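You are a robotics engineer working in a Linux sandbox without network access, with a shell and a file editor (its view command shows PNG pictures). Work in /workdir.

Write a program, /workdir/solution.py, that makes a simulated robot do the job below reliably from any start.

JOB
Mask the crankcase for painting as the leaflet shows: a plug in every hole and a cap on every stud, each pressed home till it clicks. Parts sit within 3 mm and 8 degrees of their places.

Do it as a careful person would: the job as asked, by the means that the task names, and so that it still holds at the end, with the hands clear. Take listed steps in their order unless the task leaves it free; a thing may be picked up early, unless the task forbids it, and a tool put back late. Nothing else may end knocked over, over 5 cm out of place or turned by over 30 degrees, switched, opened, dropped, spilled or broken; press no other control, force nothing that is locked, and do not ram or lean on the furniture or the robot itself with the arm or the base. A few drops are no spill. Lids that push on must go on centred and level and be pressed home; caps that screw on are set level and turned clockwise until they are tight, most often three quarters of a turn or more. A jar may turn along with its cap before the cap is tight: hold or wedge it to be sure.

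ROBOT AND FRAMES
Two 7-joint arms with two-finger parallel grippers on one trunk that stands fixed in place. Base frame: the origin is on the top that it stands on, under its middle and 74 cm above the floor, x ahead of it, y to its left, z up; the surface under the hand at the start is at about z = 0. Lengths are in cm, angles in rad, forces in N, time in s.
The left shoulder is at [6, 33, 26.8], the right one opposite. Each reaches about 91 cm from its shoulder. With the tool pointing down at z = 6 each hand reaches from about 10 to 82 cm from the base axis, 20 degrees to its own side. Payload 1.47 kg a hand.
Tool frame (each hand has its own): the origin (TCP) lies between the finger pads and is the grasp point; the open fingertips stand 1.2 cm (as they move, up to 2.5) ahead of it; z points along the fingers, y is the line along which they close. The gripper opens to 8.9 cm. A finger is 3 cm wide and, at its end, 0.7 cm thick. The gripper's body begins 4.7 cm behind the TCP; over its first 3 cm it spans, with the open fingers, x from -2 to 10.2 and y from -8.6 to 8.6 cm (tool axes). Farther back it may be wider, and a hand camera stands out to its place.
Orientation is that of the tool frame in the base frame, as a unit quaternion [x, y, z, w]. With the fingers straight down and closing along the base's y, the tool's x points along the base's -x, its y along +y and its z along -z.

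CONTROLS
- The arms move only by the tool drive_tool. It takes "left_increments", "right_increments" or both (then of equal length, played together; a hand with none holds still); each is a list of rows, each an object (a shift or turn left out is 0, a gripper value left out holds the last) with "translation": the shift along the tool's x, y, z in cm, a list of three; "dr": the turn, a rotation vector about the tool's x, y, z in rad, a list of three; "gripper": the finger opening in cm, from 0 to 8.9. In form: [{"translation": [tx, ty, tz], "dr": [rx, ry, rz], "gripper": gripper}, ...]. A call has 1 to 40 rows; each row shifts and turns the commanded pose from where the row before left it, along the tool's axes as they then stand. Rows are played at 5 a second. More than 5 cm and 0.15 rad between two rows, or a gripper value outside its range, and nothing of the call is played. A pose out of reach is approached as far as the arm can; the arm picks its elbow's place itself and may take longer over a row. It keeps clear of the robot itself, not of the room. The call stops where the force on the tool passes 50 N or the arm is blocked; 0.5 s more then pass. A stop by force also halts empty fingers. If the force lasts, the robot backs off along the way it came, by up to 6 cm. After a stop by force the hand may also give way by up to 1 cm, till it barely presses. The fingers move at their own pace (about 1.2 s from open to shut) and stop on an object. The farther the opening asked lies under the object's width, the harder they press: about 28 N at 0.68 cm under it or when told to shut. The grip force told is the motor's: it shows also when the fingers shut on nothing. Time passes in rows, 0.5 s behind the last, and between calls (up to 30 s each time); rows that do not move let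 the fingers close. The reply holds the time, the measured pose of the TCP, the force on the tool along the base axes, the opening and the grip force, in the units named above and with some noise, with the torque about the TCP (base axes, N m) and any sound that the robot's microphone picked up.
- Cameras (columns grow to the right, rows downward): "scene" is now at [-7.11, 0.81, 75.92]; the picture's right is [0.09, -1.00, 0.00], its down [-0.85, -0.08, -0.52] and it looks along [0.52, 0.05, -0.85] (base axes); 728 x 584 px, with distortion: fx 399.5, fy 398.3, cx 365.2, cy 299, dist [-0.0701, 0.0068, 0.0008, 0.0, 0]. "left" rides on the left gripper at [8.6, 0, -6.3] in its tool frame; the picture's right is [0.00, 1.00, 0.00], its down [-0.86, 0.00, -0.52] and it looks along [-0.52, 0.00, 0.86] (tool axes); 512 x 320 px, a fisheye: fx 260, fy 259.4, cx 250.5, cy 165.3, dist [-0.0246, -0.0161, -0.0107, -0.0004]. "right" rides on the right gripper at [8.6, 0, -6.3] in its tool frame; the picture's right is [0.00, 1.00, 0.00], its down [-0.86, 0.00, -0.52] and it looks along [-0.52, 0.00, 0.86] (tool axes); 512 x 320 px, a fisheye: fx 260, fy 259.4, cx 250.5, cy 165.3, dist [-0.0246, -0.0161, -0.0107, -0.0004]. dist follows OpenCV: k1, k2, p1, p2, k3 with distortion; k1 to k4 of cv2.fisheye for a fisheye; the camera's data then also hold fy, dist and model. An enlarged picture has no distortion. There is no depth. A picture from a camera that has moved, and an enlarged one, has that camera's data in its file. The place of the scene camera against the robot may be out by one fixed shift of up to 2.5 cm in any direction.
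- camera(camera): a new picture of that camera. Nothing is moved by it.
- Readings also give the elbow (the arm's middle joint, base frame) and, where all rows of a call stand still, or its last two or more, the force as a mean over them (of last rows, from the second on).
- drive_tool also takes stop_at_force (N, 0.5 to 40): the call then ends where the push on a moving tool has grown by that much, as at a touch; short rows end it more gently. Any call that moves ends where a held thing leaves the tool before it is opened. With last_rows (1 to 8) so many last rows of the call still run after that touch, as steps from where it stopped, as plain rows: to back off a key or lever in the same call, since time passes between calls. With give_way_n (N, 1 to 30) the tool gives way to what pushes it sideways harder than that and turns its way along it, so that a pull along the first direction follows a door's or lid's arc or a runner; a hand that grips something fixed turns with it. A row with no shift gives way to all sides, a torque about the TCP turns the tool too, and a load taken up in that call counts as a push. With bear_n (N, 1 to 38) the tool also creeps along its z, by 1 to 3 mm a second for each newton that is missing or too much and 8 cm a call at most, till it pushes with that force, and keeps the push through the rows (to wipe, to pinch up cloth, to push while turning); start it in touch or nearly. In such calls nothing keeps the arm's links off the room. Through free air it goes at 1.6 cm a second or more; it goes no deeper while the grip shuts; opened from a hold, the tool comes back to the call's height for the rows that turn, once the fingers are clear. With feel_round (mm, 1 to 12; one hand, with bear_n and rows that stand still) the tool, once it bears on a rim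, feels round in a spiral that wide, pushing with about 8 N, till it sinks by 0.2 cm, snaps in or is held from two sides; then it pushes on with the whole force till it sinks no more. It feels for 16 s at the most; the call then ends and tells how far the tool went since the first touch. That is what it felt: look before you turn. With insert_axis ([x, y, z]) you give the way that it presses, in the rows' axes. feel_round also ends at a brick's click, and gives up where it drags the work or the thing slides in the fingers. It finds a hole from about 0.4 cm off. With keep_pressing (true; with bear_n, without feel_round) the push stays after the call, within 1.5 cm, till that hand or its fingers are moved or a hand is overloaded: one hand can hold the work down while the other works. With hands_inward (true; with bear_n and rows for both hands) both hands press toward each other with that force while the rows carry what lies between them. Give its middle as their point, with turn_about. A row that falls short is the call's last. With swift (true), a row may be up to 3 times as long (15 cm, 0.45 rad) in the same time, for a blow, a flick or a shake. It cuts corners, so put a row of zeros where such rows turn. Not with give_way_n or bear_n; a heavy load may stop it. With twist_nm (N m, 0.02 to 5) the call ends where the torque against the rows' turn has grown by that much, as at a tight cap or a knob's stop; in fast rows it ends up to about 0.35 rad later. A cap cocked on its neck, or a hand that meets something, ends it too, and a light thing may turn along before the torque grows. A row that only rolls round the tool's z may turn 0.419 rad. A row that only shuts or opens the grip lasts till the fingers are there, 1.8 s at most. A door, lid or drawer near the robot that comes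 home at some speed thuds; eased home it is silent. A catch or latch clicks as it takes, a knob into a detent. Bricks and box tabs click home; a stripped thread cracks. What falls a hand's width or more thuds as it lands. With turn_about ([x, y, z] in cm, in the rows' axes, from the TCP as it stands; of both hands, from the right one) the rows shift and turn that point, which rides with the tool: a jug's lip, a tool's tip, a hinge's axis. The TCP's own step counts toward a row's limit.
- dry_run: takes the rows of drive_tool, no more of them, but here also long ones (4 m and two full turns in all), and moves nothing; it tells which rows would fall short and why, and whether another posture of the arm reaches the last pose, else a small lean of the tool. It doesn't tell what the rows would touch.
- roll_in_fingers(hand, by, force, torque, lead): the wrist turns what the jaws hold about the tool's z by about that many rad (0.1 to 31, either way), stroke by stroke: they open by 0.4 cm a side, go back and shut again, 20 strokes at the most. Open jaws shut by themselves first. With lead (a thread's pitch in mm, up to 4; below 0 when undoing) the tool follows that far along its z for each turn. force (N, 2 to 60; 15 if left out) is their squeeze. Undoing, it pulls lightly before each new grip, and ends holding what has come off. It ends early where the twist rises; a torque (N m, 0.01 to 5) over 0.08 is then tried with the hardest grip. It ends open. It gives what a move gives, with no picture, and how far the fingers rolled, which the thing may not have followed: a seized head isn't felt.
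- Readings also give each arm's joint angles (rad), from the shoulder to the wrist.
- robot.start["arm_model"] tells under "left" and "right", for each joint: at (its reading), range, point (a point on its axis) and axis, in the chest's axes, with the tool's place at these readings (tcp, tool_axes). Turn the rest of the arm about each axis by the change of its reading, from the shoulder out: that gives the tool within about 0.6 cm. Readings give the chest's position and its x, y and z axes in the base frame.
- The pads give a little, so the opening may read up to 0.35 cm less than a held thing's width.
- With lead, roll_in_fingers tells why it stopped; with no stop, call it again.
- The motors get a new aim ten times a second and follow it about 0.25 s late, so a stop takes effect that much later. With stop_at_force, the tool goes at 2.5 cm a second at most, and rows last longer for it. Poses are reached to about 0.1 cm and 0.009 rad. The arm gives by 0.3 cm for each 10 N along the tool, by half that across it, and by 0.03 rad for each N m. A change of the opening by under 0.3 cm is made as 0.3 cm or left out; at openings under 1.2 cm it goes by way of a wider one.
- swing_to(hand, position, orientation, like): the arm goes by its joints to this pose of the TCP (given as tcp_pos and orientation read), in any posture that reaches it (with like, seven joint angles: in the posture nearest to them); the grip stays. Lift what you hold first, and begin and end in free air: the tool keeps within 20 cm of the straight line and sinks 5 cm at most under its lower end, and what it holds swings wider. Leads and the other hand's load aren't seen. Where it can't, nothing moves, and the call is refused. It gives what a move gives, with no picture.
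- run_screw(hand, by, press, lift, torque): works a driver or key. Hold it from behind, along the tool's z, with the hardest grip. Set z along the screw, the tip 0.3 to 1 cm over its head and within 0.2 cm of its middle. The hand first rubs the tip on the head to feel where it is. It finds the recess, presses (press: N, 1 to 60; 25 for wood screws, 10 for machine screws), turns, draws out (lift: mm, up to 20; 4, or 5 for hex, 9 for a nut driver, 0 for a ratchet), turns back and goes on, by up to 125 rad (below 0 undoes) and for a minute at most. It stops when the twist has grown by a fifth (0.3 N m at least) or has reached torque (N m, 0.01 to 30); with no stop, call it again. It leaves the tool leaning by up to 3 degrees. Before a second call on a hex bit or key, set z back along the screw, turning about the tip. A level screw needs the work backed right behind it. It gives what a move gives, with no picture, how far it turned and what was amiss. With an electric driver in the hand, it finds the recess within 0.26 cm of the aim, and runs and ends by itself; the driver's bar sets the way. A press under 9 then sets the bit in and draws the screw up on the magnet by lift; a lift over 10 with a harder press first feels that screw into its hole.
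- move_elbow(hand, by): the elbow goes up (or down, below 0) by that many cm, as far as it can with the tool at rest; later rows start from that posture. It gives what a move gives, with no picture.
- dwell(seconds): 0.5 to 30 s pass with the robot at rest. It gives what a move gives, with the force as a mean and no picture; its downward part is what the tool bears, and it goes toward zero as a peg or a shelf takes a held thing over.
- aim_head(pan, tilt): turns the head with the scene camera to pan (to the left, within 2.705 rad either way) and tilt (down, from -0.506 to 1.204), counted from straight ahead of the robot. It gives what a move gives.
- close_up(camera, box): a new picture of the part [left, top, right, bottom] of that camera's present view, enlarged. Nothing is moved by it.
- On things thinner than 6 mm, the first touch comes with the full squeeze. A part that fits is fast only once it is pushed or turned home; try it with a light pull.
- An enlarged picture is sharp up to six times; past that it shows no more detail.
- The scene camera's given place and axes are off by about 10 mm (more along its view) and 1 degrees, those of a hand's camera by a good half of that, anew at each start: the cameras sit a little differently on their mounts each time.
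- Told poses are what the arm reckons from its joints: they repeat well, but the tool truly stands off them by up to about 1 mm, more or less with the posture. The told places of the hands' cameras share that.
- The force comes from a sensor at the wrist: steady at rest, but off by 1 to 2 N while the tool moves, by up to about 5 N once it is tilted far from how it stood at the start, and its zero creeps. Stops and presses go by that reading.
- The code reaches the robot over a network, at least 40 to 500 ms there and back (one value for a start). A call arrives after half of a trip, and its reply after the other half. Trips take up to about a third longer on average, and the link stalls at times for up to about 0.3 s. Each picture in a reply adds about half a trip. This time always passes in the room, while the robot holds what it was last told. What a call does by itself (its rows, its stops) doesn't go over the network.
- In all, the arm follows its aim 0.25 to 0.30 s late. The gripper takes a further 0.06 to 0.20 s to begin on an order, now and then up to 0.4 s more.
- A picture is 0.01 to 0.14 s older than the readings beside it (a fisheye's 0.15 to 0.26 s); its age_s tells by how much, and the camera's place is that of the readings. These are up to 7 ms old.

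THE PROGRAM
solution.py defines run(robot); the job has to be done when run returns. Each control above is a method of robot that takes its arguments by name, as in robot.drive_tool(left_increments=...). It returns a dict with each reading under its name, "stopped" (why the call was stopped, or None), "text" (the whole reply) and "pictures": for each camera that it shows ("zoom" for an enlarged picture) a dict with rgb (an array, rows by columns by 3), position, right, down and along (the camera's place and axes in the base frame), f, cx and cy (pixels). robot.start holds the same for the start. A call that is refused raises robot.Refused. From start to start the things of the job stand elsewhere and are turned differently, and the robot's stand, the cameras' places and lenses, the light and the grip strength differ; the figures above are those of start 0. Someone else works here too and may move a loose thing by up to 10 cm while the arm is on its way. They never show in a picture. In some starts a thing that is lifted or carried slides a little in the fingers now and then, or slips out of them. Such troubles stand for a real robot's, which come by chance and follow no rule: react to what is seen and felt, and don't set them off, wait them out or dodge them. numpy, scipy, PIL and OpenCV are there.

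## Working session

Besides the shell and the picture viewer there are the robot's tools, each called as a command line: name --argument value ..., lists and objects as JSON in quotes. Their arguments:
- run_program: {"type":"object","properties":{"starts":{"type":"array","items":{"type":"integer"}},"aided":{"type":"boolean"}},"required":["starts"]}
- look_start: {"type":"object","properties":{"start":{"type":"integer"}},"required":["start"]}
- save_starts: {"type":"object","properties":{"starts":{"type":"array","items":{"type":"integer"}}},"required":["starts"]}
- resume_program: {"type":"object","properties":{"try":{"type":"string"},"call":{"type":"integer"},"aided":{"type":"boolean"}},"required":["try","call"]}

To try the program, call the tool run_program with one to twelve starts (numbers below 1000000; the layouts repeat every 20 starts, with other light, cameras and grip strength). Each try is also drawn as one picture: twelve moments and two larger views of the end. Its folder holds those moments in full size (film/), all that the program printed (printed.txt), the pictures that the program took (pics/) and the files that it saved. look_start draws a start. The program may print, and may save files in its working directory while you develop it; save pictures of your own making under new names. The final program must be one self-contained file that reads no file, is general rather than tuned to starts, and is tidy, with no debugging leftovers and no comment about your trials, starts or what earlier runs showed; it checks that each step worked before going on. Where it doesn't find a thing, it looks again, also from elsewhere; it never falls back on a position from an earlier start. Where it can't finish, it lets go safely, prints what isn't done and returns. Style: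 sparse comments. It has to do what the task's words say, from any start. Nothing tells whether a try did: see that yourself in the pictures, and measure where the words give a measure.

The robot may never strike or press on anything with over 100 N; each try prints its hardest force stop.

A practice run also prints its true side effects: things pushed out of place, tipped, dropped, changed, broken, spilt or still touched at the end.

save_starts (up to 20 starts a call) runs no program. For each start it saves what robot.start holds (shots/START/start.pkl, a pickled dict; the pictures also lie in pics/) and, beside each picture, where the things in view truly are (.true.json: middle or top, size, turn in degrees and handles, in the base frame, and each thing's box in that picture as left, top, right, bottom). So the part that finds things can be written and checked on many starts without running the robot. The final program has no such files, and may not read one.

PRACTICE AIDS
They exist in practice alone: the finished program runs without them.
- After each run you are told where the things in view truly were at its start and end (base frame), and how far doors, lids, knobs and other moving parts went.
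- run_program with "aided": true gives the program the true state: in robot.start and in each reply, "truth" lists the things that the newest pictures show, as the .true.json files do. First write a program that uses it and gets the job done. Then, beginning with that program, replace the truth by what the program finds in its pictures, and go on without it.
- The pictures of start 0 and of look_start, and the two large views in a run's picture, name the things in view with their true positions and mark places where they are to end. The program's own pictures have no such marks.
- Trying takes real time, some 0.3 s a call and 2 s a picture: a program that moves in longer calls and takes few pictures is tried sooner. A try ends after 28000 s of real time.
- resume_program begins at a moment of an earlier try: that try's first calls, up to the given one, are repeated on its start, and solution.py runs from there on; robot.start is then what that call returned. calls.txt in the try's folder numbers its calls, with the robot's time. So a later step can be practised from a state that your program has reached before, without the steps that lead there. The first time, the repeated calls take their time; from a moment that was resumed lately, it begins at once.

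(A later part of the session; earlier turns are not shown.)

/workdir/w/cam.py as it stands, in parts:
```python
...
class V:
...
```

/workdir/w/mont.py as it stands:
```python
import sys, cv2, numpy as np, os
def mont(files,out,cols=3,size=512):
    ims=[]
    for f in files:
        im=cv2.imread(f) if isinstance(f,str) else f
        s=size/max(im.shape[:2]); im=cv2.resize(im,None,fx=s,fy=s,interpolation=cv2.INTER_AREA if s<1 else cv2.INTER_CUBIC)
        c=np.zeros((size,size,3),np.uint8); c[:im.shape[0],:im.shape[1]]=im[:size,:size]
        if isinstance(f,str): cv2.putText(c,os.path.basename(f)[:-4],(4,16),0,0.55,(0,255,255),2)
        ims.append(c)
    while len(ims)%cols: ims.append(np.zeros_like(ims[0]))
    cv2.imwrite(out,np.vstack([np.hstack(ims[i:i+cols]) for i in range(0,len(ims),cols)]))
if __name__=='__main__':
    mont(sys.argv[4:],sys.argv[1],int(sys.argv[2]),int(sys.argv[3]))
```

View /workdir/w/m.png

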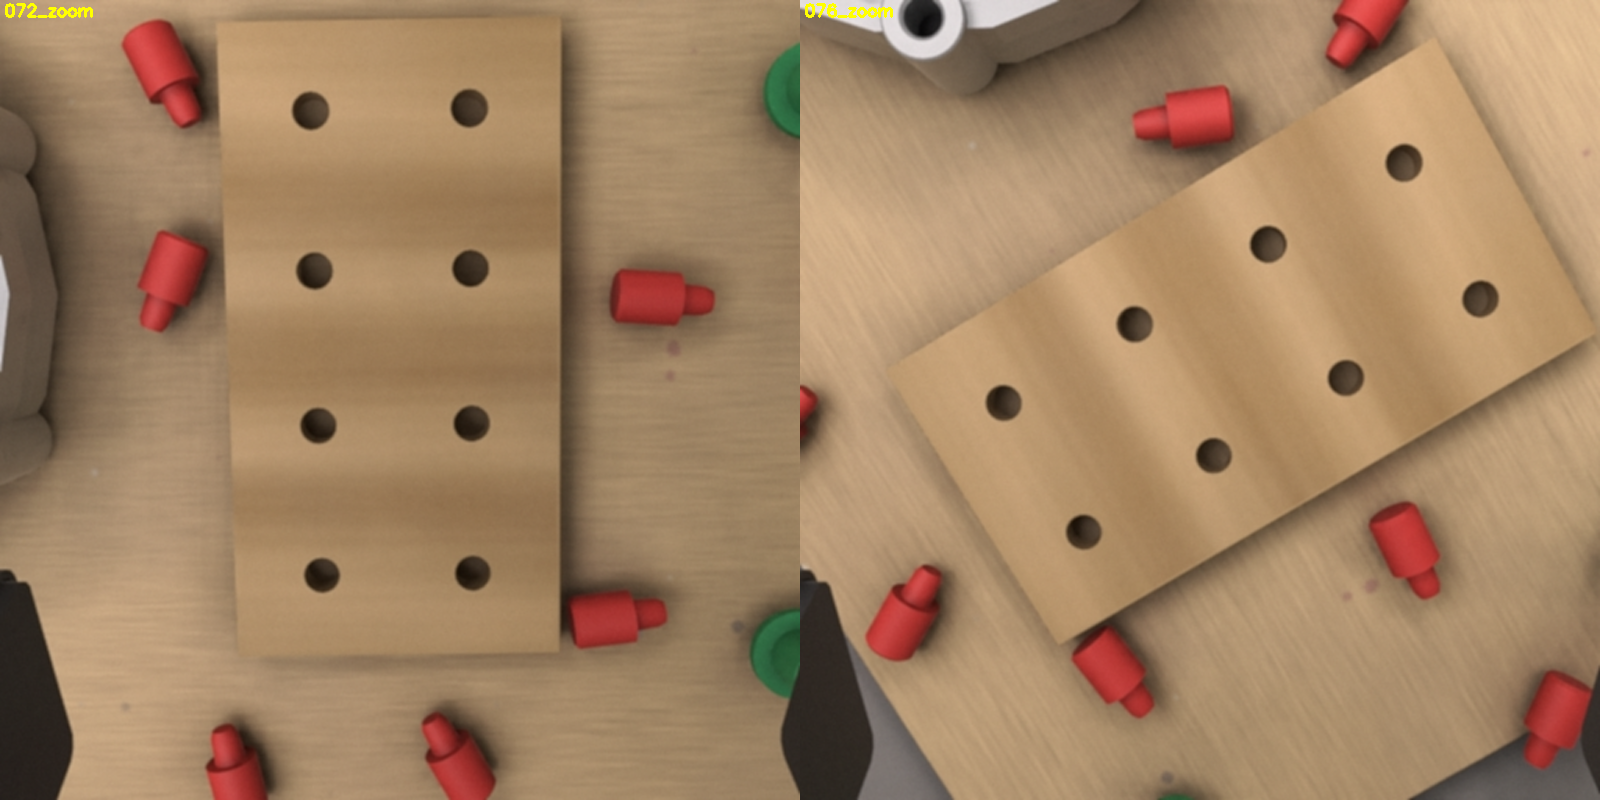

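```bash
cd /workdir; cat > w/kin.py <<'E'
import numpy as np
from scipy.spatial.transform import Rotation as Rot
def skew(a): return np.array([[0,-a[2],a[1]],[a[2],0,-a[0]],[-a[1],a[0],0]])
class Kin:
    def __init__(s,m,chest):
        s.q0=np.array(m['at']); s.lim=np.array(m['range']); s.P=np.array(m['point'])+chest
        s.A=np.array(m['axis']); s.A/=np.linalg.norm(s.A,axis=1)[:,None]
        s.tcp=np.array(m['tcp'])+chest; u,_,vt=np.linalg.svd(np.array(m['tool_axes']).T); s.Rt=u@vt
        s.K=np.array([skew(a) for a in s.A]); s.K2=s.K@s.K
    def fk(s,q):
        d=q-s.q0; Rs=np.eye(3)+np.sin(d)[:,None,None]*s.K+(1-np.cos(d))[:,None,None]*s.K2
        R=np.eye(3);t=np.zeros(3);P=[];A=[]
        for i in range(7):
            P.append(R@s.P[i]+t);A.append(R@s.A[i])
            t=t+R@(s.P[i]-Rs[i]@s.P[i]);R=R@Rs[i]
        return R@s.tcp+t,R@s.Rt,np.array(P),np.array(A)
    def ik(s,p,R,q,n=100):
        q=np.array(q,float)
        for i in range(n):
            t,S,P,A=s.fk(q)
            e=np.r_[(p-t)/30,Rot.from_matrix(R@S.T).as_rotvec()]
            if np.linalg.norm(e)<1e-4: return q
            J=np.r_[np.cross(A,t-P).T/30,A.T]
            d=J.T@np.linalg.solve(J@J.T+1e-3*np.eye(6),e)
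            q=np.clip(q+d*min(1,.3/abs(d).max()),s.lim[:,0]+.05,s.lim[:,1]-.05)
        return None
E
python3 - <<'E'
import sys; sys.path.insert(0,'w')
from kin import *; import pickle
np.set_printoptions(precision=3,suppress=True,linewidth=200)
for n in (1,3):
  d=pickle.load(open(f'shots/{n}/start.pkl','rb'))
  for h in('left','right'):
    k=Kin(d['arm_model'][h],np.array(d['chest position']))
    t,R,P,A=k.fk(np.zeros(7)); print(h,t,R.ravel()); print(np.c_[P,A])
k=Kin(d['arm_model']['left'],np.array(d['chest position']))
print(k.fk(np.array([1.134, -0.766, 0.225, 2.817, -1.29, 0.707, -1.22]))[2:])
E
(cat w/kin.py; cat <<'E'
import time,pickle
np.set_printoptions(precision=3,suppress=True,linewidth=200)
DOWN=np.array([[-1,0,0],[0,1,0],[0,0,-1.]])
def pose(r,h): return np.array(r[h+'_tcp_pos']),Rot.from_quat(r[h+'_orientation']).as_matrix()
def run(robot):
    st={'r':robot.start}
    K={h:Kin(robot.start['arm_model'][h],np.array(robot.start['chest position'])) for h in('left','right')}
    def swing(h,p,R,seed=None):
        p=np.array(p,float)
        q=K[h].ik(p,R,st['r'][h+'_joint angles'] if seed is None else seed)
        print('ik',q)
        if q is None: return
        t=time.time()
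        try: r=robot.swing_to(hand=h,position=p.tolist(),orientation=Rot.from_matrix(R).as_quat().tolist(),like=q.tolist())
        except robot.Refused as e: print('refused',e); return
        st['r']=r; a,S=pose(r,h)
        print(round(time.time()-t,2),r['clock'],r['stopped'],a-p,Rot.from_matrix(S@R.T).as_rotvec(),np.array(r[h+'_joint angles'])-q, K[h].fk(np.array(r[h+'_joint angles']))[0]-a)
        return r
    for pan,tilt in((1.0,.9),(1.8,.9),(-1.0,.9),(0,.6)):
        r=robot.aim_head(pan=pan,tilt=tilt); print(list(r['pictures'])); robot.camera(camera='scene')
    robot.aim_head(pan=0,tilt=.93)
    r=swing('left',[35,30,28],DOWN,[-.8,-.5,.5,2.2,.2,1.4,2.6]); print(r and r['text'])
    z=np.array([0,1.,0]); v=np.array([.6,0,-.8])
    for x in(-v,np.cross(v,z),-np.cross(v,z)):
        R=np.c_[x,np.cross(z,x),z]
        swing('right',[25,5,33],R,[0.3,0,0,1.5,1.5,1.5,0])
        for g in (0,1.4,3.2,8.9) if x[2]>0.7 else (1.4,):
            st['r']=robot.drive_tool(right_increments=[dict(gripper=g)])
            r=robot.close_up(camera='scene',box=[300,200,580,420])
            pickle.dump((st['r'],r),open(f'g_{x[0]:.1f}_{g}.pkl','wb'))
        robot.camera(camera='scene')
E
) > solution.py
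```

```text
left [ -4.116  33.012 115.037] [-1.  0. -0. -0. -1.  0. -0.  0.  1.]
[[  6.01   33.01   26.82    0.      0.     -1.   ]
 [  6.01   33.01   26.82   -0.      1.      0.   ]
 [  6.01   33.01   56.126   0.     -0.     -1.   ]
 [ 11.262  33.01   56.117  -0.      1.     -0.   ]
 [  3.504  33.011  90.356   0.     -0.     -1.   ]
 [  3.504  33.011  90.356  -0.      1.     -0.   ]
 [ -4.104  33.012 100.057   0.     -0.     -1.   ]]
right [ -4.102 -32.983 115.058] [-1. -0. -0.  0. -1.  0. -0.  0.  1.]
[[  6.01  -32.99   26.82    0.      0.      1.   ]
 [  6.01  -32.99   26.82   -0.      1.      0.   ]
 [  6.011 -32.99   56.123  -0.     -0.      1.   ]
 [ 11.26  -32.989  56.128   0.      1.     -0.   ]
 [  3.508 -32.993  90.378  -0.      0.      1.   ]
 [  3.508 -32.993  90.378   0.      1.     -0.   ]
 [ -4.098 -32.985 100.078  -0.      0.      1.   ]]
left [ -4.104  33.015 115.024] [-1. -0. -0.  0. -1.  0. -0.  0.  1.]
[[  6.01   33.     26.79    0.      0.     -1.   ]
 [  6.01   33.     26.79    0.      1.      0.   ]
 [  6.004  33.002  56.1     0.      0.     -1.   ]
 [ 11.256  33.003  56.094   0.      1.     -0.   ]
 [  3.506  33.003  90.343   0.     -0.     -1.   ]
 [  3.506  33.003  90.343   0.      1.     -0.   ]
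 [ -4.099  33.007 100.044   0.     -0.     -1.   ]]
right [ -4.068 -33.003 115.024] [-1.  0.  0. -0. -1.  0.  0.  0.  1.]
[[  6.01  -33.     26.79    0.      0.      1.   ]
 [  6.01  -33.     26.79   -0.      1.      0.   ]
 [  6.018 -32.998  56.095   0.      0.      1.   ]
 [ 11.263 -33.005  56.095  -0.      1.     -0.   ]
 [  3.518 -32.995  90.347   0.      0.      1.   ]
 [  3.518 -32.995  90.347  -0.      1.     -0.   ]
 [ -4.076 -32.998 100.044   0.      0.      1.   ]]
(array([[ 6.01 , 33.   , 26.79 ],
       [ 6.01 , 33.   , 26.79 ],
       [-2.585, 51.416, 47.909],
       [-2.083, 47.574, 51.455],
       [ 8.447, 15.382, 42.187],
       [ 8.447, 15.382, 42.187],
       [12.72 ,  5.381, 36.385]]), array([[ 0.   ,  0.   , -1.   ],
       [ 0.906,  0.423,  0.   ],
       [ 0.293, -0.628, -0.721],
       [ 0.951,  0.267,  0.155],
       [-0.308,  0.828,  0.468],
       [ 0.26 , -0.399,  0.879],
       [-0.829,  0.375,  0.416]]))
```

run_program --starts '[9]'

```text
start 9: the program ran to its end; ended at 38 s after 28 calls; force stops 0; side effects: none; picture: runs/006_start9/film.png
truly, at the start (base frame, cm): small plug middle [28.9, 21.1, 1.9], turned 80.0 degrees; small plug middle [43.4, 7.4, 1.9], turned -21.0 degrees; small plug middle [44.9, 12.4, 1.9], turned -117.0 degrees; small plug middle [44.5, 3.6, 1.9], turned -2.0 degrees; small plug middle [31.0, 16.2, 1.9], turned 52.0 degrees; small plug middle [46.7, 8.6, 1.9], turned -138.0 degrees; small plug middle [35.7, 20.5, 1.9], turned -88.0 degrees; small plug middle [26.4, 4.7, 1.9], turned 79.0 degrees; medium plug middle [46.3, 18.2, 2.6], turned -25.0 degrees; medium plug middle [36.4, 15.8, 2.6], turned 94.0 degrees; large plug middle [44.0, -33.2, 2.6], turned -52.0 degrees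; large plug middle [30.9, -41.9, 2.6], turned 89.0 degrees; wide plug middle [29.2, -50.0, 1.5], turned -180.0 degrees; stud cap middle [46.1, -14.7, 2.0], turned 116.0 degrees; stud cap middle [35.7, -49.3, 0.8], turned -12.0 degrees; stud cap middle [31.6, -28.7, 2.0], turned 129.0 degrees
truly, at the end (base frame, cm): small plug middle [28.9, 21.1, 1.9], turned 80.0 degrees; small plug middle [43.4, 7.4, 1.9], turned -21.0 degrees; small plug middle [44.9, 12.4, 1.9], turned -117.0 degrees; small plug middle [44.5, 3.6, 1.9], turned -2.0 degrees; small plug middle [31.0, 16.2, 1.9], turned 52.0 degrees; small plug middle [46.7, 8.6, 1.9], turned -138.0 degrees; small plug middle [35.7, 20.5, 1.9], turned -88.0 degrees; small plug middle [26.4, 4.7, 1.9], turned 79.0 degrees; medium plug middle [46.3, 18.2, 2.6], turned -25.0 degrees; medium plug middle [36.4, 15.8, 2.6], turned 94.0 degrees; large plug middle [44.0, -33.2, 2.6], turned -52.0 degrees; large plug middle [30.9, -41.9, 2.6], turned 89.0 degrees; wide plug middle [29.2, -50.0, 1.5], turned -180.0 degrees; stud cap middle [46.1, -14.7, 2.0], turned 116.0 degrees; stud cap middle [35.7, -49.3, 0.8], turned -12.0 degrees; stud cap middle [31.6, -28.7, 2.0], turned 129.0 degrees
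[]
[]
[]
[]
ik [-0.679 -0.806  0.567  2.44   0.402  1.434  2.82 ]
0.7 14.7 stopped (left hand): the arm was blocked (forearm on something outside); the commanded pose is now the measured one [  7.07 -11.51  -0.54] [-0.05   0.042  0.94 ] [ 1.386  0.483 -0.883 -0.22  -0.442 -0.216 -4.604] [ 0.009 -0.02   0.029]
clock: 14.7
left_tcp_pos: [42.07, 18.49, 27.46]
left_orientation: [-0.453, 0.891, -0.024, -0.02]
left_ft_force: [0.1, -0.3, -0.2]
left_ft_torque: [0.04, 0.01, 0.0]
left_grip_width: 8.88
left_grasp_force: 0.0
left_joint angles: [0.707, -0.323, -0.316, 2.22, -0.04, 1.218, -1.784]
left_elbow: [3.61, 37.19, 56.21]
right_tcp_pos: [33.53, -20.23, 34.71]
right_orientation: [0.0, 1.0, 0.0, 0.0]
right_ft_force: [0.2, -0.1, 0.0]
right_ft_torque: [0.01, 0.03, 0.0]
right_grip_width: 8.88
right_grasp_force: 0.1
right_joint angles: [1.079, -0.675, -0.435, 2.22, -0.267, 1.55, -2.407]
right_elbow: [1.0, -46.91, 52.69]
the left forearm leant on something, up to 37 N
chest position: [0.01, 0.01, 26.79]
chest axes: [[1.0, 0.0, 0.0], [0.0, 1.0, 0.0], [0.0, 0.0, 1.0]]
head pan, tilt: [0.002, 0.932]
stops so far: 1
stopped (left hand): the arm was blocked (forearm on something outside); the commanded pose is now the measured one
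ik [ 0.443 -0.642  0.291  2.868  2.146  1.153 -2.954]
0.82 18.3 None [ 0.01 -0.06 -0.04] [ 0.002 -0.003 -0.003] [ 0.004  0.001 -0.005  0.001 -0.001  0.001 -0.006] [-0.029  0.043  0.048]
ik [ 0.485 -0.634  0.253  2.866  2.14   1.132 -1.396]
0.68 29.2 None [-0.01 -0.02  0.05] [-0.001  0.005 -0.   ] [ 0.005 -0.001 -0.005 -0.002 -0.004 -0.006  0.007] [ 0.043  0.006 -0.008]
ik [ 0.554 -0.624  0.19   2.862  2.131  1.098  1.725]
1.15 36.6 None [ 0.03 -0.03 -0.02] [-0.001 -0.003 -0.002] [ 0.006  0.003 -0.005 -0.001 -0.002 -0.004 -0.004] [-0.005  0.03  -0.06 ]
```

```bash
cd /workdir; d=$(ls -d runs/* | tail -1); cat $d/printed.txt; ls $d; cd $d/pics; ls *.png; python3 /workdir/w/mont.py /workdir/w/m.png 3 640 $(ls *scene.png | tail -n +2)
```

```text
[]
[]
[]
[]
ik [-0.679 -0.806  0.567  2.44   0.402  1.434  2.82 ]
0.7 14.7 stopped (left hand): the arm was blocked (forearm on something outside); the commanded pose is now the measured one [  7.07 -11.51  -0.54] [-0.05   0.042  0.94 ] [ 1.386  0.483 -0.883 -0.22  -0.442 -0.216 -4.604] [ 0.009 -0.02   0.029]
clock: 14.7
left_tcp_pos: [42.07, 18.49, 27.46]
left_orientation: [-0.453, 0.891, -0.024, -0.02]
left_ft_force: [0.1, -0.3, -0.2]
left_ft_torque: [0.04, 0.01, 0.0]
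left_grip_width: 8.88
left_grasp_force: 0.0
left_joint angles: [0.707, -0.323, -0.316, 2.22, -0.04, 1.218, -1.784]
left_elbow: [3.61, 37.19, 56.21]
right_tcp_pos: [33.53, -20.23, 34.71]
right_orientation: [0.0, 1.0, 0.0, 0.0]
right_ft_force: [0.2, -0.1, 0.0]
right_ft_torque: [0.01, 0.03, 0.0]
right_grip_width: 8.88
right_grasp_force: 0.1
right_joint angles: [1.079, -0.675, -0.435, 2.22, -0.267, 1.55, -2.407]
right_elbow: [1.0, -46.91, 52.69]
the left forearm leant on something, up to 37 N
chest position: [0.01, 0.01, 26.79]
chest axes: [[1.0, 0.0, 0.0], [0.0, 1.0, 0.0], [0.0, 0.0, 1.0]]
head pan, tilt: [0.002, 0.932]
stops so far: 1
stopped (left hand): the arm was blocked (forearm on something outside); the commanded pose is now the measured one
ik [ 0.443 -0.642  0.291  2.868  2.146  1.153 -2.954]
0.82 18.3 None [ 0.01 -0.06 -0.04] [ 0.002 -0.003 -0.003] [ 0.004  0.001 -0.005  0.001 -0.001  0.001 -0.006] [-0.029  0.043  0.048]
ik [ 0.485 -0.634  0.253  2.866  2.14   1.132 -1.396]
0.68 29.2 None [-0.01 -0.02  0.05] [-0.001  0.005 -0.   ] [ 0.005 -0.001 -0.005 -0.002 -0.004 -0.006  0.007] [ 0.043  0.006 -0.008]
ik [ 0.554 -0.624  0.19   2.862  2.131  1.098  1.725]
1.15 36.6 None [ 0.03 -0.03 -0.02] [-0.001 -0.003 -0.002] [ 0.006  0.003 -0.005 -0.001 -0.002 -0.004 -0.004] [-0.005  0.03  -0.06 ]
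calls.txt
film
film.png
g_-0.6_0.pkl
g_-0.6_1.4.pkl
g_-0.6_3.2.pkl
g_-0.6_8.9.pkl
g_-0.8_1.4.pkl
g_0.8_1.4.pkl
pics
printed.txt
solution.py
000_left.png
000_right.png
000_scene.png
002_scene.png
004_scene.png
006_scene.png
008_scene.png
014_zoom.png
016_zoom.png
019_zoom.png
021_zoom.png
022_scene.png
026_zoom.png
027_scene.png
031_zoom.png
032_scene.png
```

View /workdir/w/m.png

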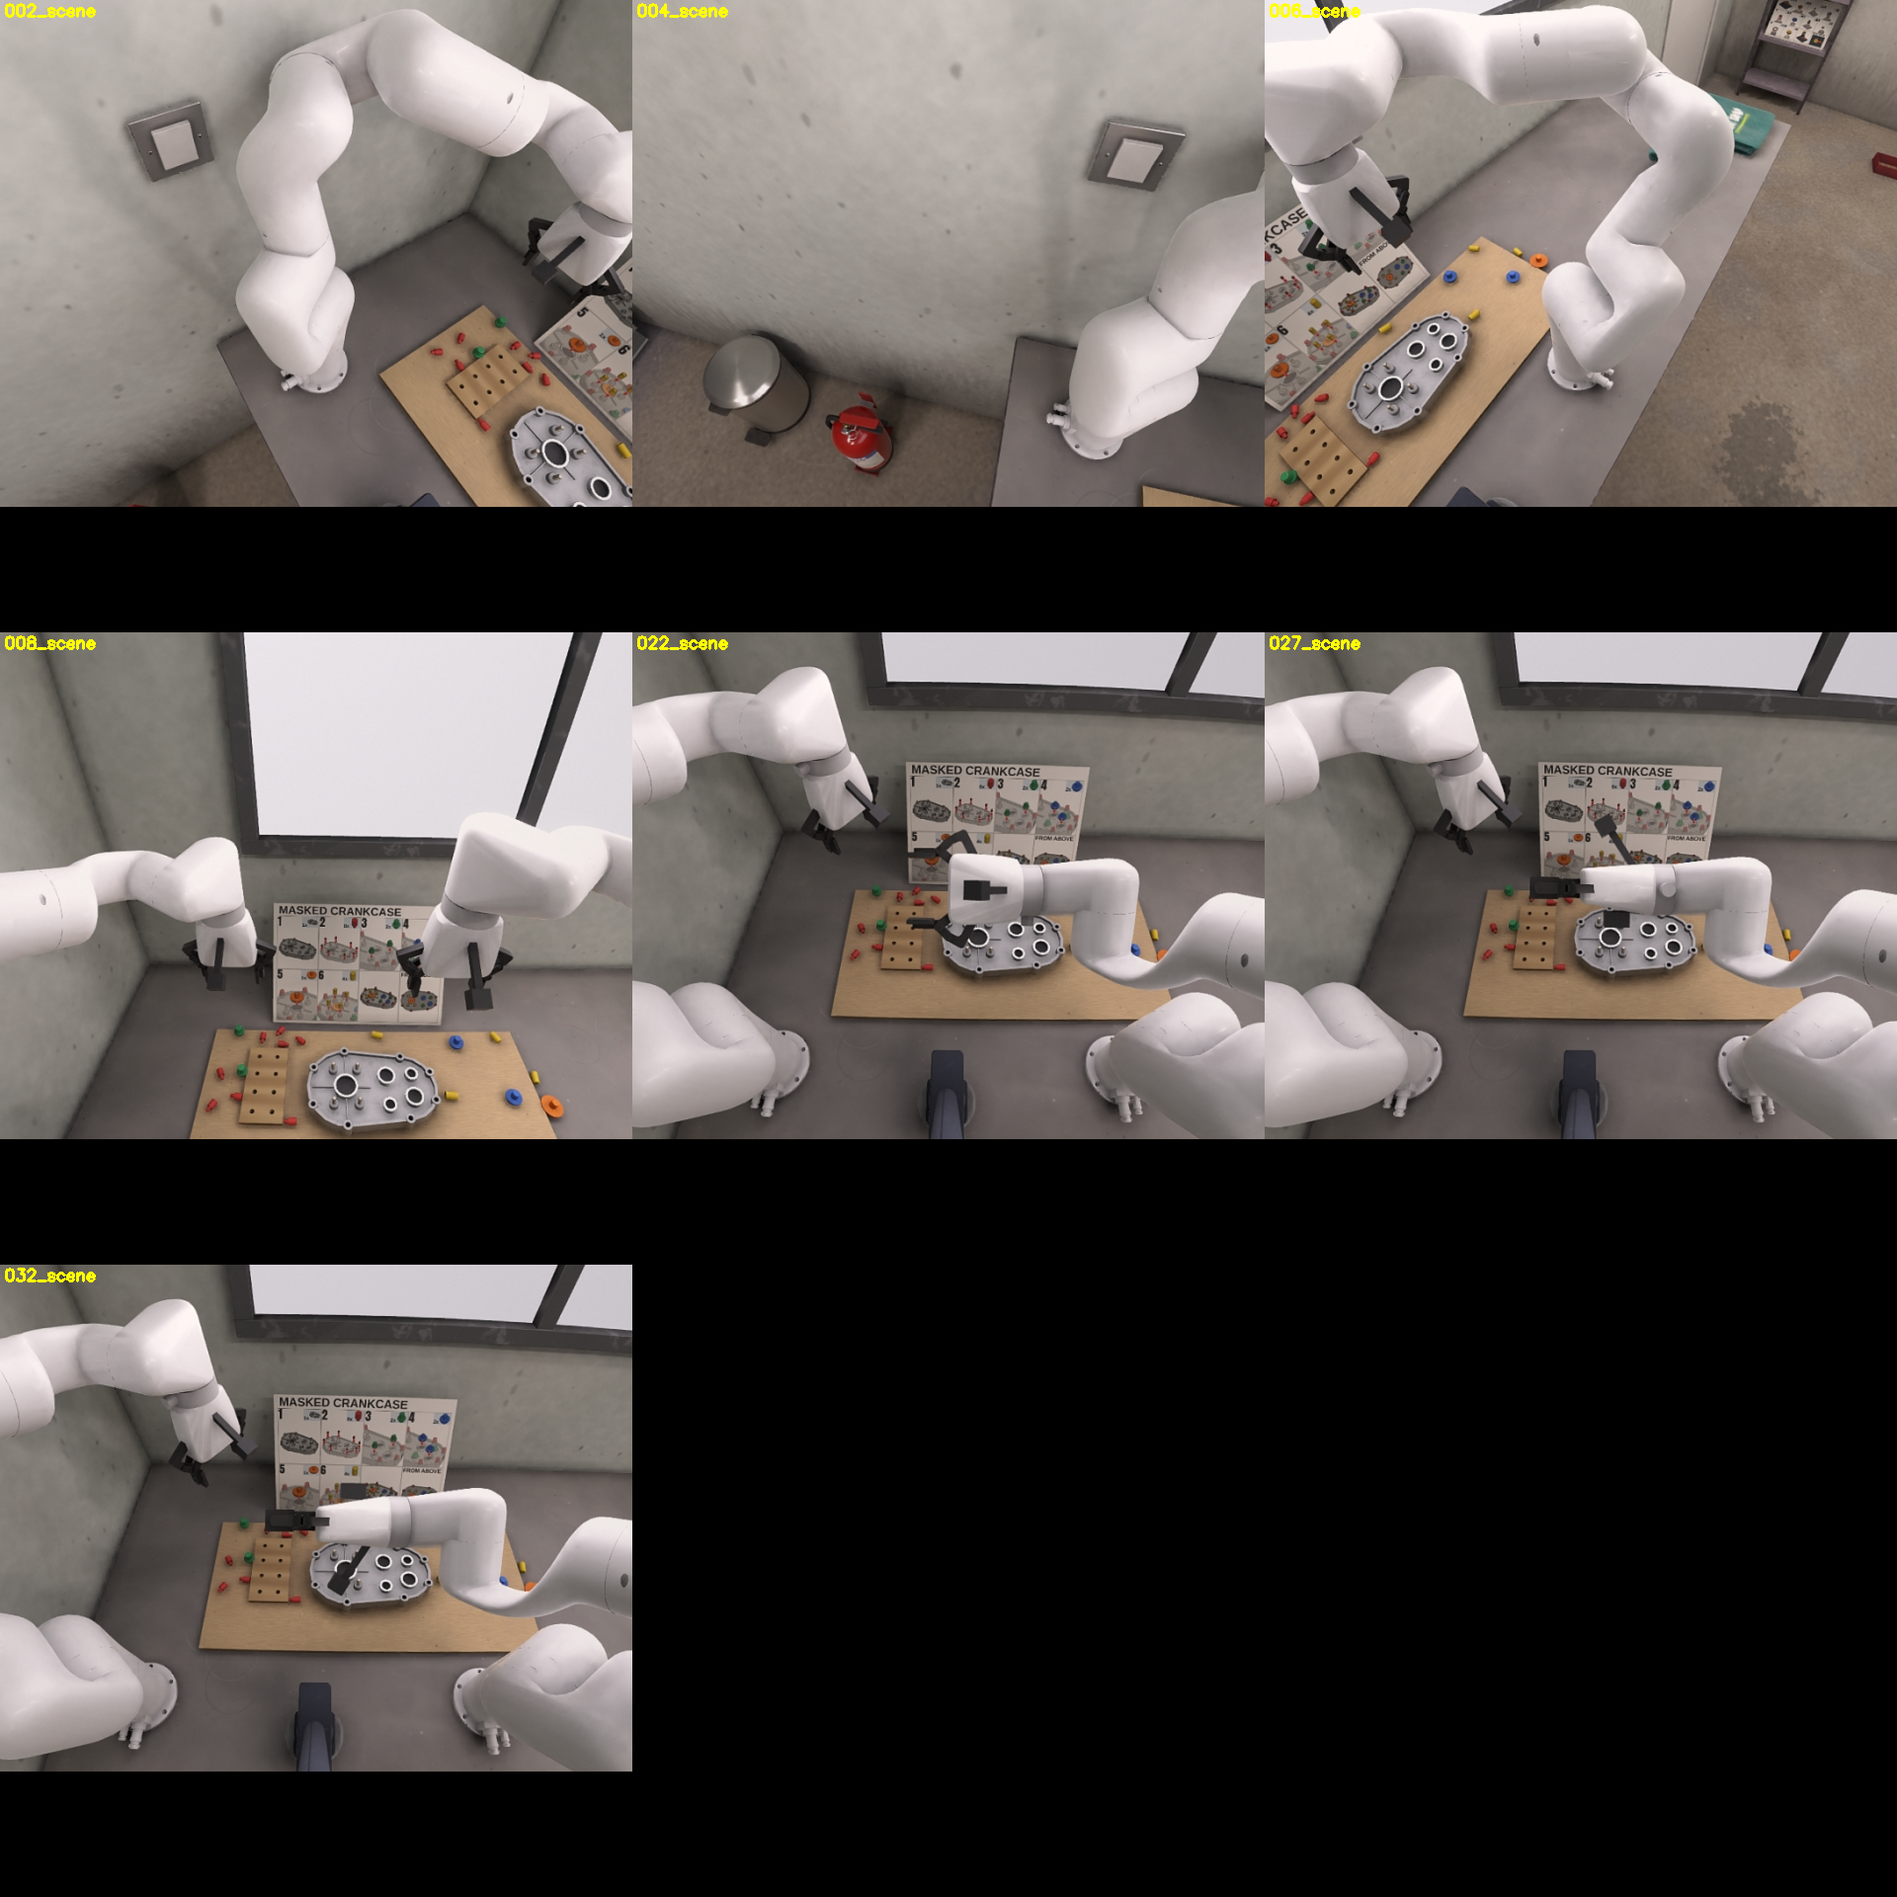

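```bash
cd /workdir/w; cat > room.py <<'E'
from cam import *
import pickle
H=np.array([(7.7,0),(6.5,-12.2),(2.95,-18.02),(-2.95,-18.02),(-6.5,-12.2),(-7.7,0),(-3.85,6.668),(3.85,6.668),(0,0),(2.2,-8.6),(-2.2,-13.8),(2.6,-14),(-3.8,-8.6)])
RI=np.array([.44]*8+[2,1.43,1.43,.9,.9]); RO=np.array([.93]*8+[2.46,1.86,1.86,1.35,1.35])
def projd(v,X,R=None,p=None):
    R=v.R if R is None else R; p=v.p if p is None else p
    Y=(X-p)@R; n=Y[...,:2]/Y[...,2:]
    if 'dist' in v.d:
        k=v.d['dist']; r2=(n**2).sum(-1,keepdims=True); x,y=n[...,:1],n[...,1:]
        n=n*(1+k[0]*r2+k[1]*r2**2)+np.concatenate([2*k[2]*x*y+k[3]*(r2+2*x*x),k[2]*(r2+2*y*y)+2*k[3]*x*y],-1)
        return n*[v.f,v.d['fy']]+v.c
    return n*v.f+v.c
def ortho(v,x0,x1,y0,y1,z,res,R=None,p=None):
    X,Y=np.meshgrid(np.arange(x0,x1,res),np.arange(y0,y1,res),indexing='ij')
    U=projd(v,np.stack([X,Y,X*0+z],-1),R,p).astype(np.float32)
    return cv2.remap(v.im,U[...,0],U[...,1],cv2.INTER_CUBIC)
def find(v):
    res=.15; o=ortho(v,10,70,-50,50,4.8,res).astype(np.float32).mean(2); o=cv2.GaussianBlur(o,(0,0),1)
    g=np.arange(-140,141)*res; X,Y=np.meshgrid(g,g,indexing='ij'); T=np.zeros_like(X,np.float32)
    for h,a,b in zip(H,RI,RO):
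        d=np.hypot(X-h[0],Y-h[1]); T[d<b]=1/(b*b-a*a)*a; T[d<a]=-1/a
    r=cv2.filter2D(o,-1,T); i,j=np.unravel_index(r.argmax(),r.shape)
    return np.array([10+i*res,-50+j*res])
def refine(v,c):
    g=gaussian_filter(v.im.astype(float).mean(2),.6)
    a=np.linspace(0,2*np.pi,24,endpoint=False); E=np.stack([np.cos(a),np.sin(a),0*a],1)
    X=(np.c_[H,np.full(13,4.76)][:,None]+RI[:,None,None]*E).reshape(-1,3)+np.r_[c,0]; N=np.tile(E,(13,1))
    x=np.zeros(6)
    def P(x,X): return projd(v,X,Rot.from_rotvec(x[:3]).as_matrix()@v.R,v.p+x[3:])
    for w in(.35,.25,.2):
        s=np.linspace(-w,w,21); U=P(x,X[:,None]+N[:,None]*s[:,None]); I=map_coordinates(g,[U[...,1],U[...,0]],order=3)
        b=np.gradient(I,axis=1).argmax(1); ok=(b>0)&(b<20); u=U[np.arange(len(b)),b]; n=U[:,-1]-U[:,0]; n/=np.linalg.norm(n,axis=1)[:,None]
        r=least_squares(lambda x:np.r_[((P(x,X)-u)*n).sum(1)[ok],x[:3]/.02*1,x[3:]/2*1],x,loss='soft_l1',f_scale=.5); x=r.x
    return Rot.from_rotvec(x[:3]).as_matrix()@v.R,v.p+x[3:],x,np.median(abs(r.fun))
if __name__=='__main__':
    ims=[];out={}
    for n in range(20):
        v=V(f'../shots/{n}/pics/000_scene'); c=find(v); c0=np.round((c-[32.5+1.7,-1.5+.3])/5)*5+[32.5,-1.5]
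        v.p=v.p+np.r_[c0-c,0]
        R,p,x,e=refine(v,c0); print(n,c,c0,x,e); out[n]=(c0,R,p)
        im=ortho(v,c0[0]-25,c0[0]+50,c0[1]-55,c0[1]+70,0,.25,R,p)[::-1,::-1].copy()
        cv2.putText(im,str(n),(5,25),0,0.8,(255,255,0),2)
        for y in(55,60): cv2.line(im,((70-y)*4,0),((70-y)*4,300),(255,0,0),1)
        cv2.line(im,(0,(50-35)*4),(500,(50-35)*4),(255,0,0),1)
        ims.append(im[...,::-1])
    cv2.imwrite('m.png',np.vstack([np.hstack(ims[i:i+4]) for i in range(0,20,4)]))
    pickle.dump(out,open('room.pkl','wb'))
E
python3 room.py
```

```text
0 [38.05 10.3 ] [37.5  8.5] [-0.021 -0.001  0.001  0.752  1.452 -1.328] 0.23897764542702699
1 [34.  -1.1] [32.5 -1.5] [-0.006 -0.002 -0.001  0.803  0.279 -1.653] 0.2761611955658264
2 [34.45  3.25] [32.5  3.5] [-0.004  0.011  0.002  2.333 -0.143 -2.279] 0.11129129374681065
3 [32.8  4.3] [32.5  3.5] [-0.011 -0.01  -0.008 -0.243  0.974 -1.235] 0.0986308216839489
4 [38.65 -2.45] [37.5 -1.5] [ 0.002 -0.011 -0.004  0.418 -0.294 -2.214] 0.09461104178420554
5 [32.8   5.65] [32.5  3.5] [-0.01  -0.016 -0.008  0.001  0.913 -2.648] 0.23872075621038935
6 [40.    5.35] [37.5  3.5] [-0.015  0.009  0.004  2.028  0.679 -1.839] 0.28938760019022175
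7 [33.55  5.8 ] [32.5  3.5] [-0.013 -0.002 -0.018  0.603  1.601 -1.412] 0.11145870855413462
8 [39.85 -7.1 ] [37.5 -6.5] [ 0.008  0.007 -0.007  2.063 -0.696 -1.849] 0.14594547631608082
9 [34.75 -7.1 ] [32.5 -6.5] [-0.002  0.017  0.012  1.788 -0.625 -0.641] 0.09158994145917632
10 [33.25  3.55] [32.5  3.5] [ 0.002  0.003 -0.011  1.103  0.258 -1.233] 0.2546205579154726
11 [31.75  6.25] [32.5  3.5] [-0.036 -0.006  0.005  0.506  2.25  -1.926] 0.1262751899632138
12 [34.15 10.9 ] [32.5  8.5] [-0.016  0.007 -0.011  1.554  1.641 -1.565] 0.20071737204549683
13 [37.9 -2.3] [37.5 -1.5] [-0.008 -0.     0.011  0.046  0.122 -0.371] 0.09496940906440773
14 [38.35 -0.2 ] [37.5 -1.5] [-0.01  -0.006 -0.008 -1.014  1.175  0.583] 0.24306305349436014
15 [34.    3.85] [32.5  3.5] [ 0.002 -0.    -0.009  1.182  0.114 -1.963] 0.08847676201656735
16 [34.   3.4] [32.5  3.5] [-0.005  0.001  0.004  1.26  -0.011 -2.03 ] 0.12476110396603574
17 [32.95  4.  ] [32.5  3.5] [-0.008 -0.014 -0.005  0.153  0.651 -2.54 ] 0.30428761568256846
18 [33.7  4.3] [32.5  3.5] [ 0.    -0.005 -0.004  0.671  0.058 -2.059] 0.3193362926143294
19 [40.9 -2.9] [37.5 -1.5] [ 0.005  0.044  0.014  4.452 -1.313 -0.232] 0.17736105200788238
```

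View /workdir/w/m.png

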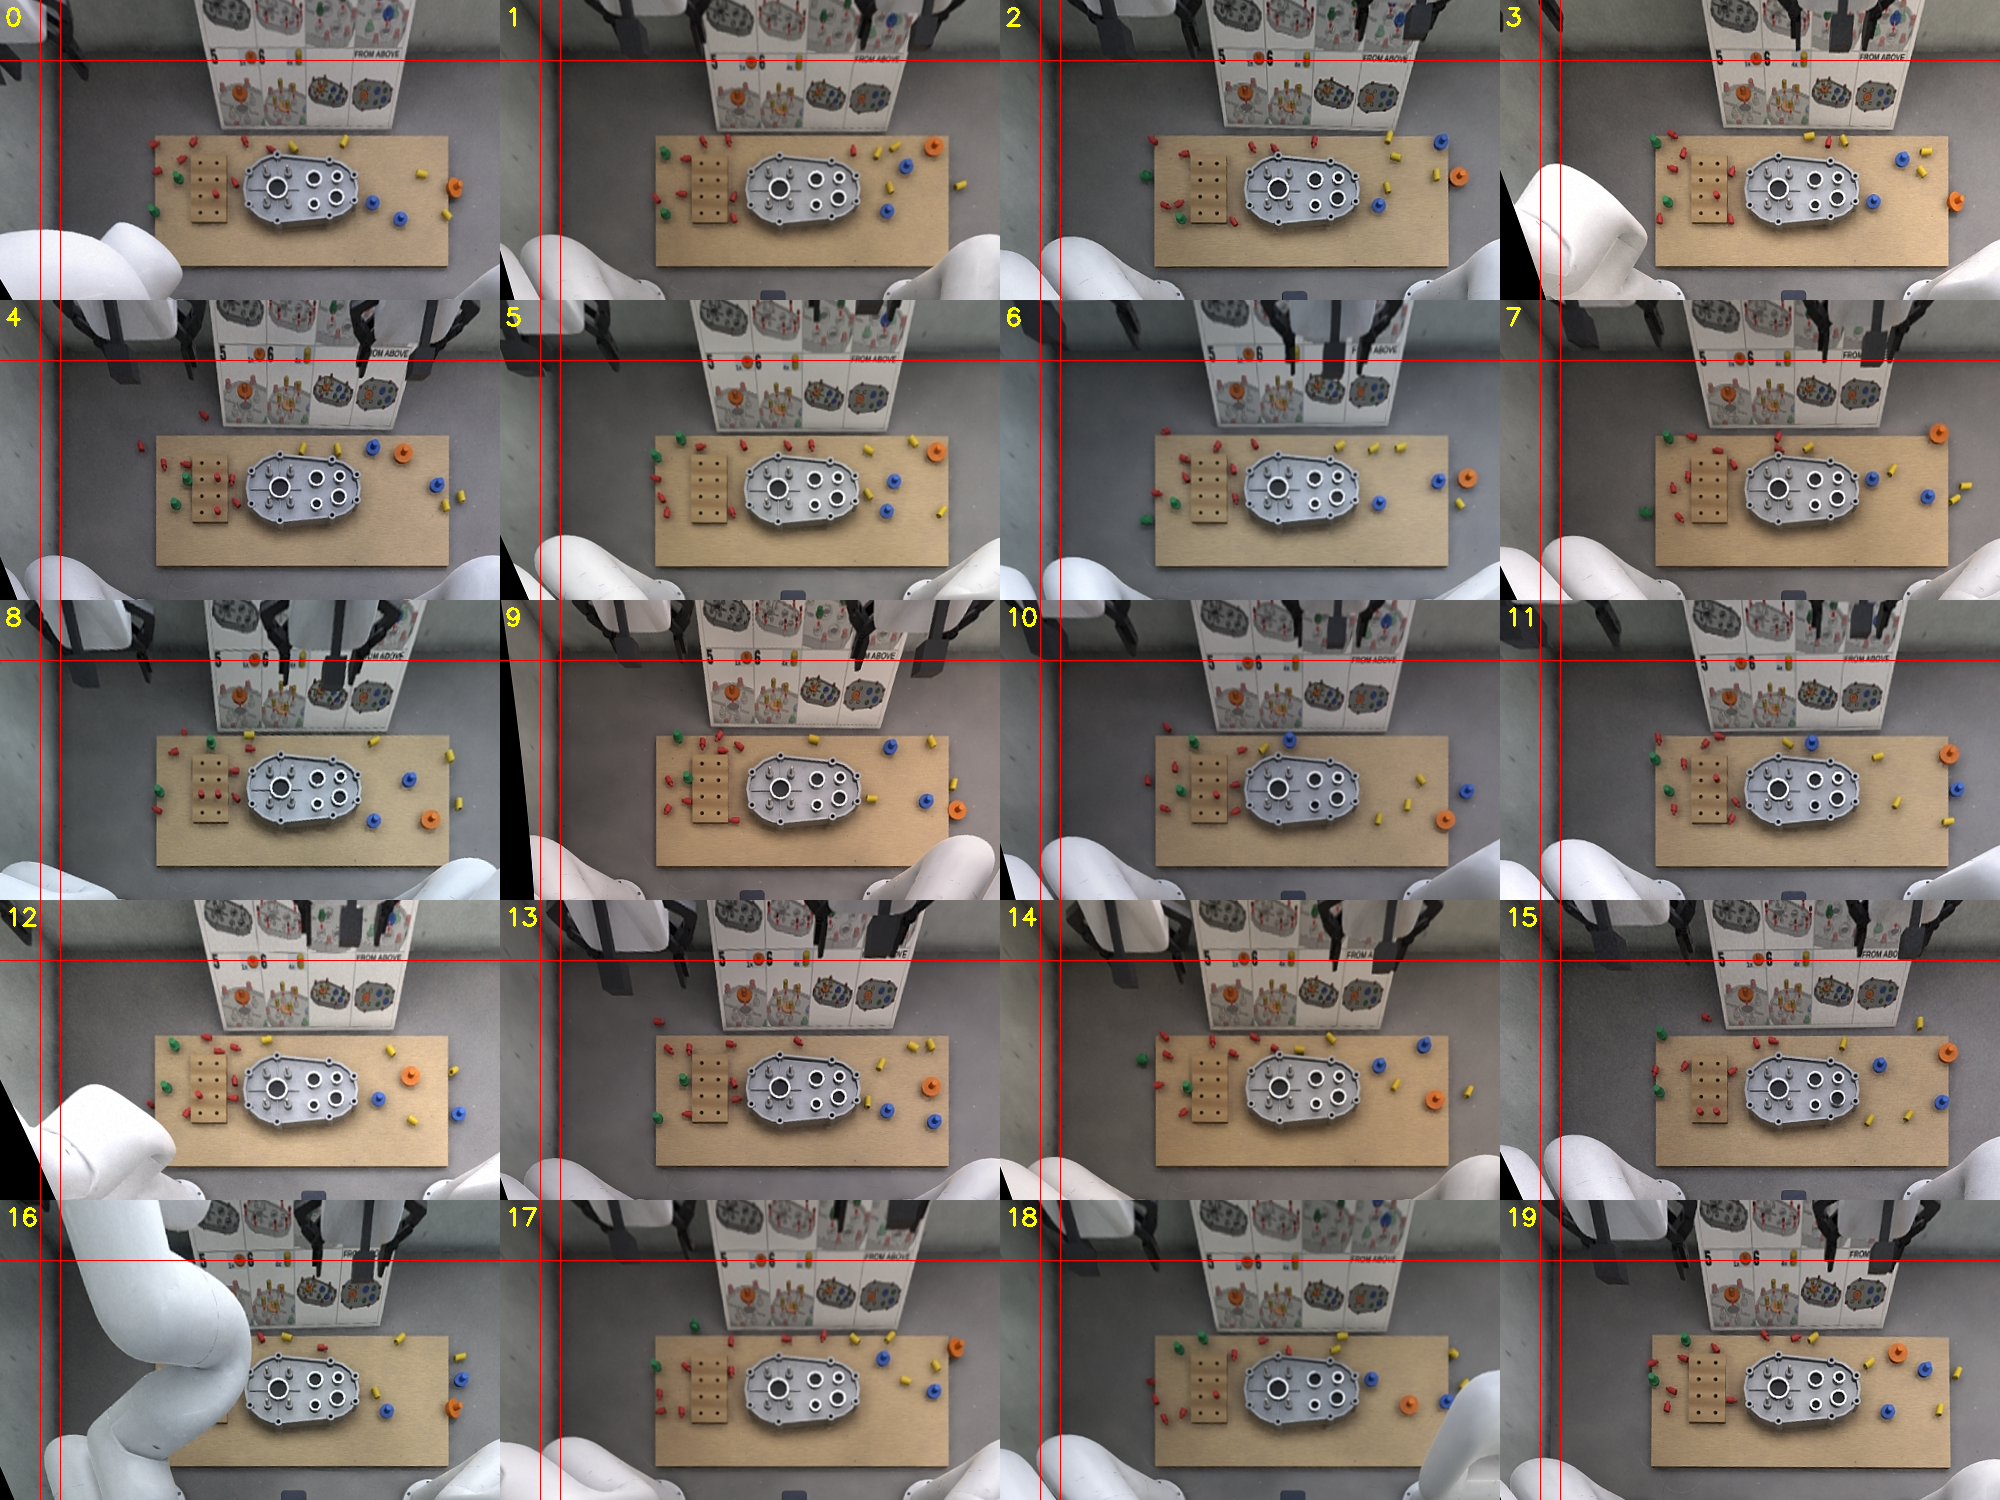

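```bash
cd /workdir/w; cat > grip.py <<'E'
from room import *
from kin import Kin
D='../runs/006_start9/'
v0=V(D+'pics/008_scene')
v=V(D+'pics/032_scene'); c0=np.array([32.5,-6.5]); 
v.p=v.p+np.r_[c0-find(v0),0]; v0p=v0.p.copy(); v0.p=v0.p+np.r_[c0-find(v0),0]
R,p,x,e=refine(v,c0); print(x,e)
dR=R@v.R.T; dp=p-V(D+'pics/032_scene').p; print(dp)
pickle.dump((dR,dp),open('s9cam.pkl','wb'))
ims=[]
for n,f,ax in(('014','g_-0.6_0',0),('016','g_-0.6_1.4',0),('019','g_-0.6_3.2',0),('021','g_-0.6_8.9',0),('026','g_-0.8_1.4',1),('031','g_0.8_1.4',1)):
    z=V(D+f'pics/{n}_zoom'); r,_=pickle.load(open(D+f+'.pkl','rb'))
    t=np.array(r['right_tcp_pos']); S=Rot.from_quat(r['right_orientation']).as_matrix()
    a,b=np.meshgrid(np.arange(-12,12,1/25),np.arange(4,-20,-1/25),indexing='ij')
    L=np.stack([0*a,a,b] if ax==0 else [a,0*a,b],-1)
    U=projd(z,t+L@S.T,dR@z.R,z.p+dp).astype(np.float32)
    im=cv2.remap(z.im,U[...,0],U[...,1],cv2.INTER_CUBIC)[...,::-1].copy()
    im=(255*(im/255.)**.7).astype(np.uint8)
    for k in range(0,25,2):
        cv2.line(im,(k*25,0),(k*25,600),(0,0,255),1); cv2.line(im,(0,k*25),(600,k*25),(0,0,255),1)
        cv2.putText(im,str(4-k),(k*25+2,12),0,.4,(255,0,0),1); cv2.putText(im,str(k-12),(2,k*25+12),0,.4,(255,0,0),1)
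    ims.append(im)
from mont import mont
mont(ims,'m.png',3,600)
# leaflet
z=V('../runs/003_start1/pics/001_zoom'); c,R,p=pickle.load(open('room.pkl','rb'))[1]; z.R=R; z.p=p
BL,BR=z.onz([(122,564),(708,499)],0.1); print(BL-[*c,0],BR-[*c,0])
r=z.ray((18,96)); TL=z.p+r*(BL[1]-z.p[1])/r[1]; print(TL-[*c,0])
E
python3 grip.py
```

```text
[ 0.012 -0.002 -0.007 -0.13  -0.549  0.458] 0.3224061901779594
[-2.68  -0.999  0.458]
[16.898 15.443  0.1  ] [ 16.452 -26.814   0.1  ]
[31.843 15.443 26.304]
```

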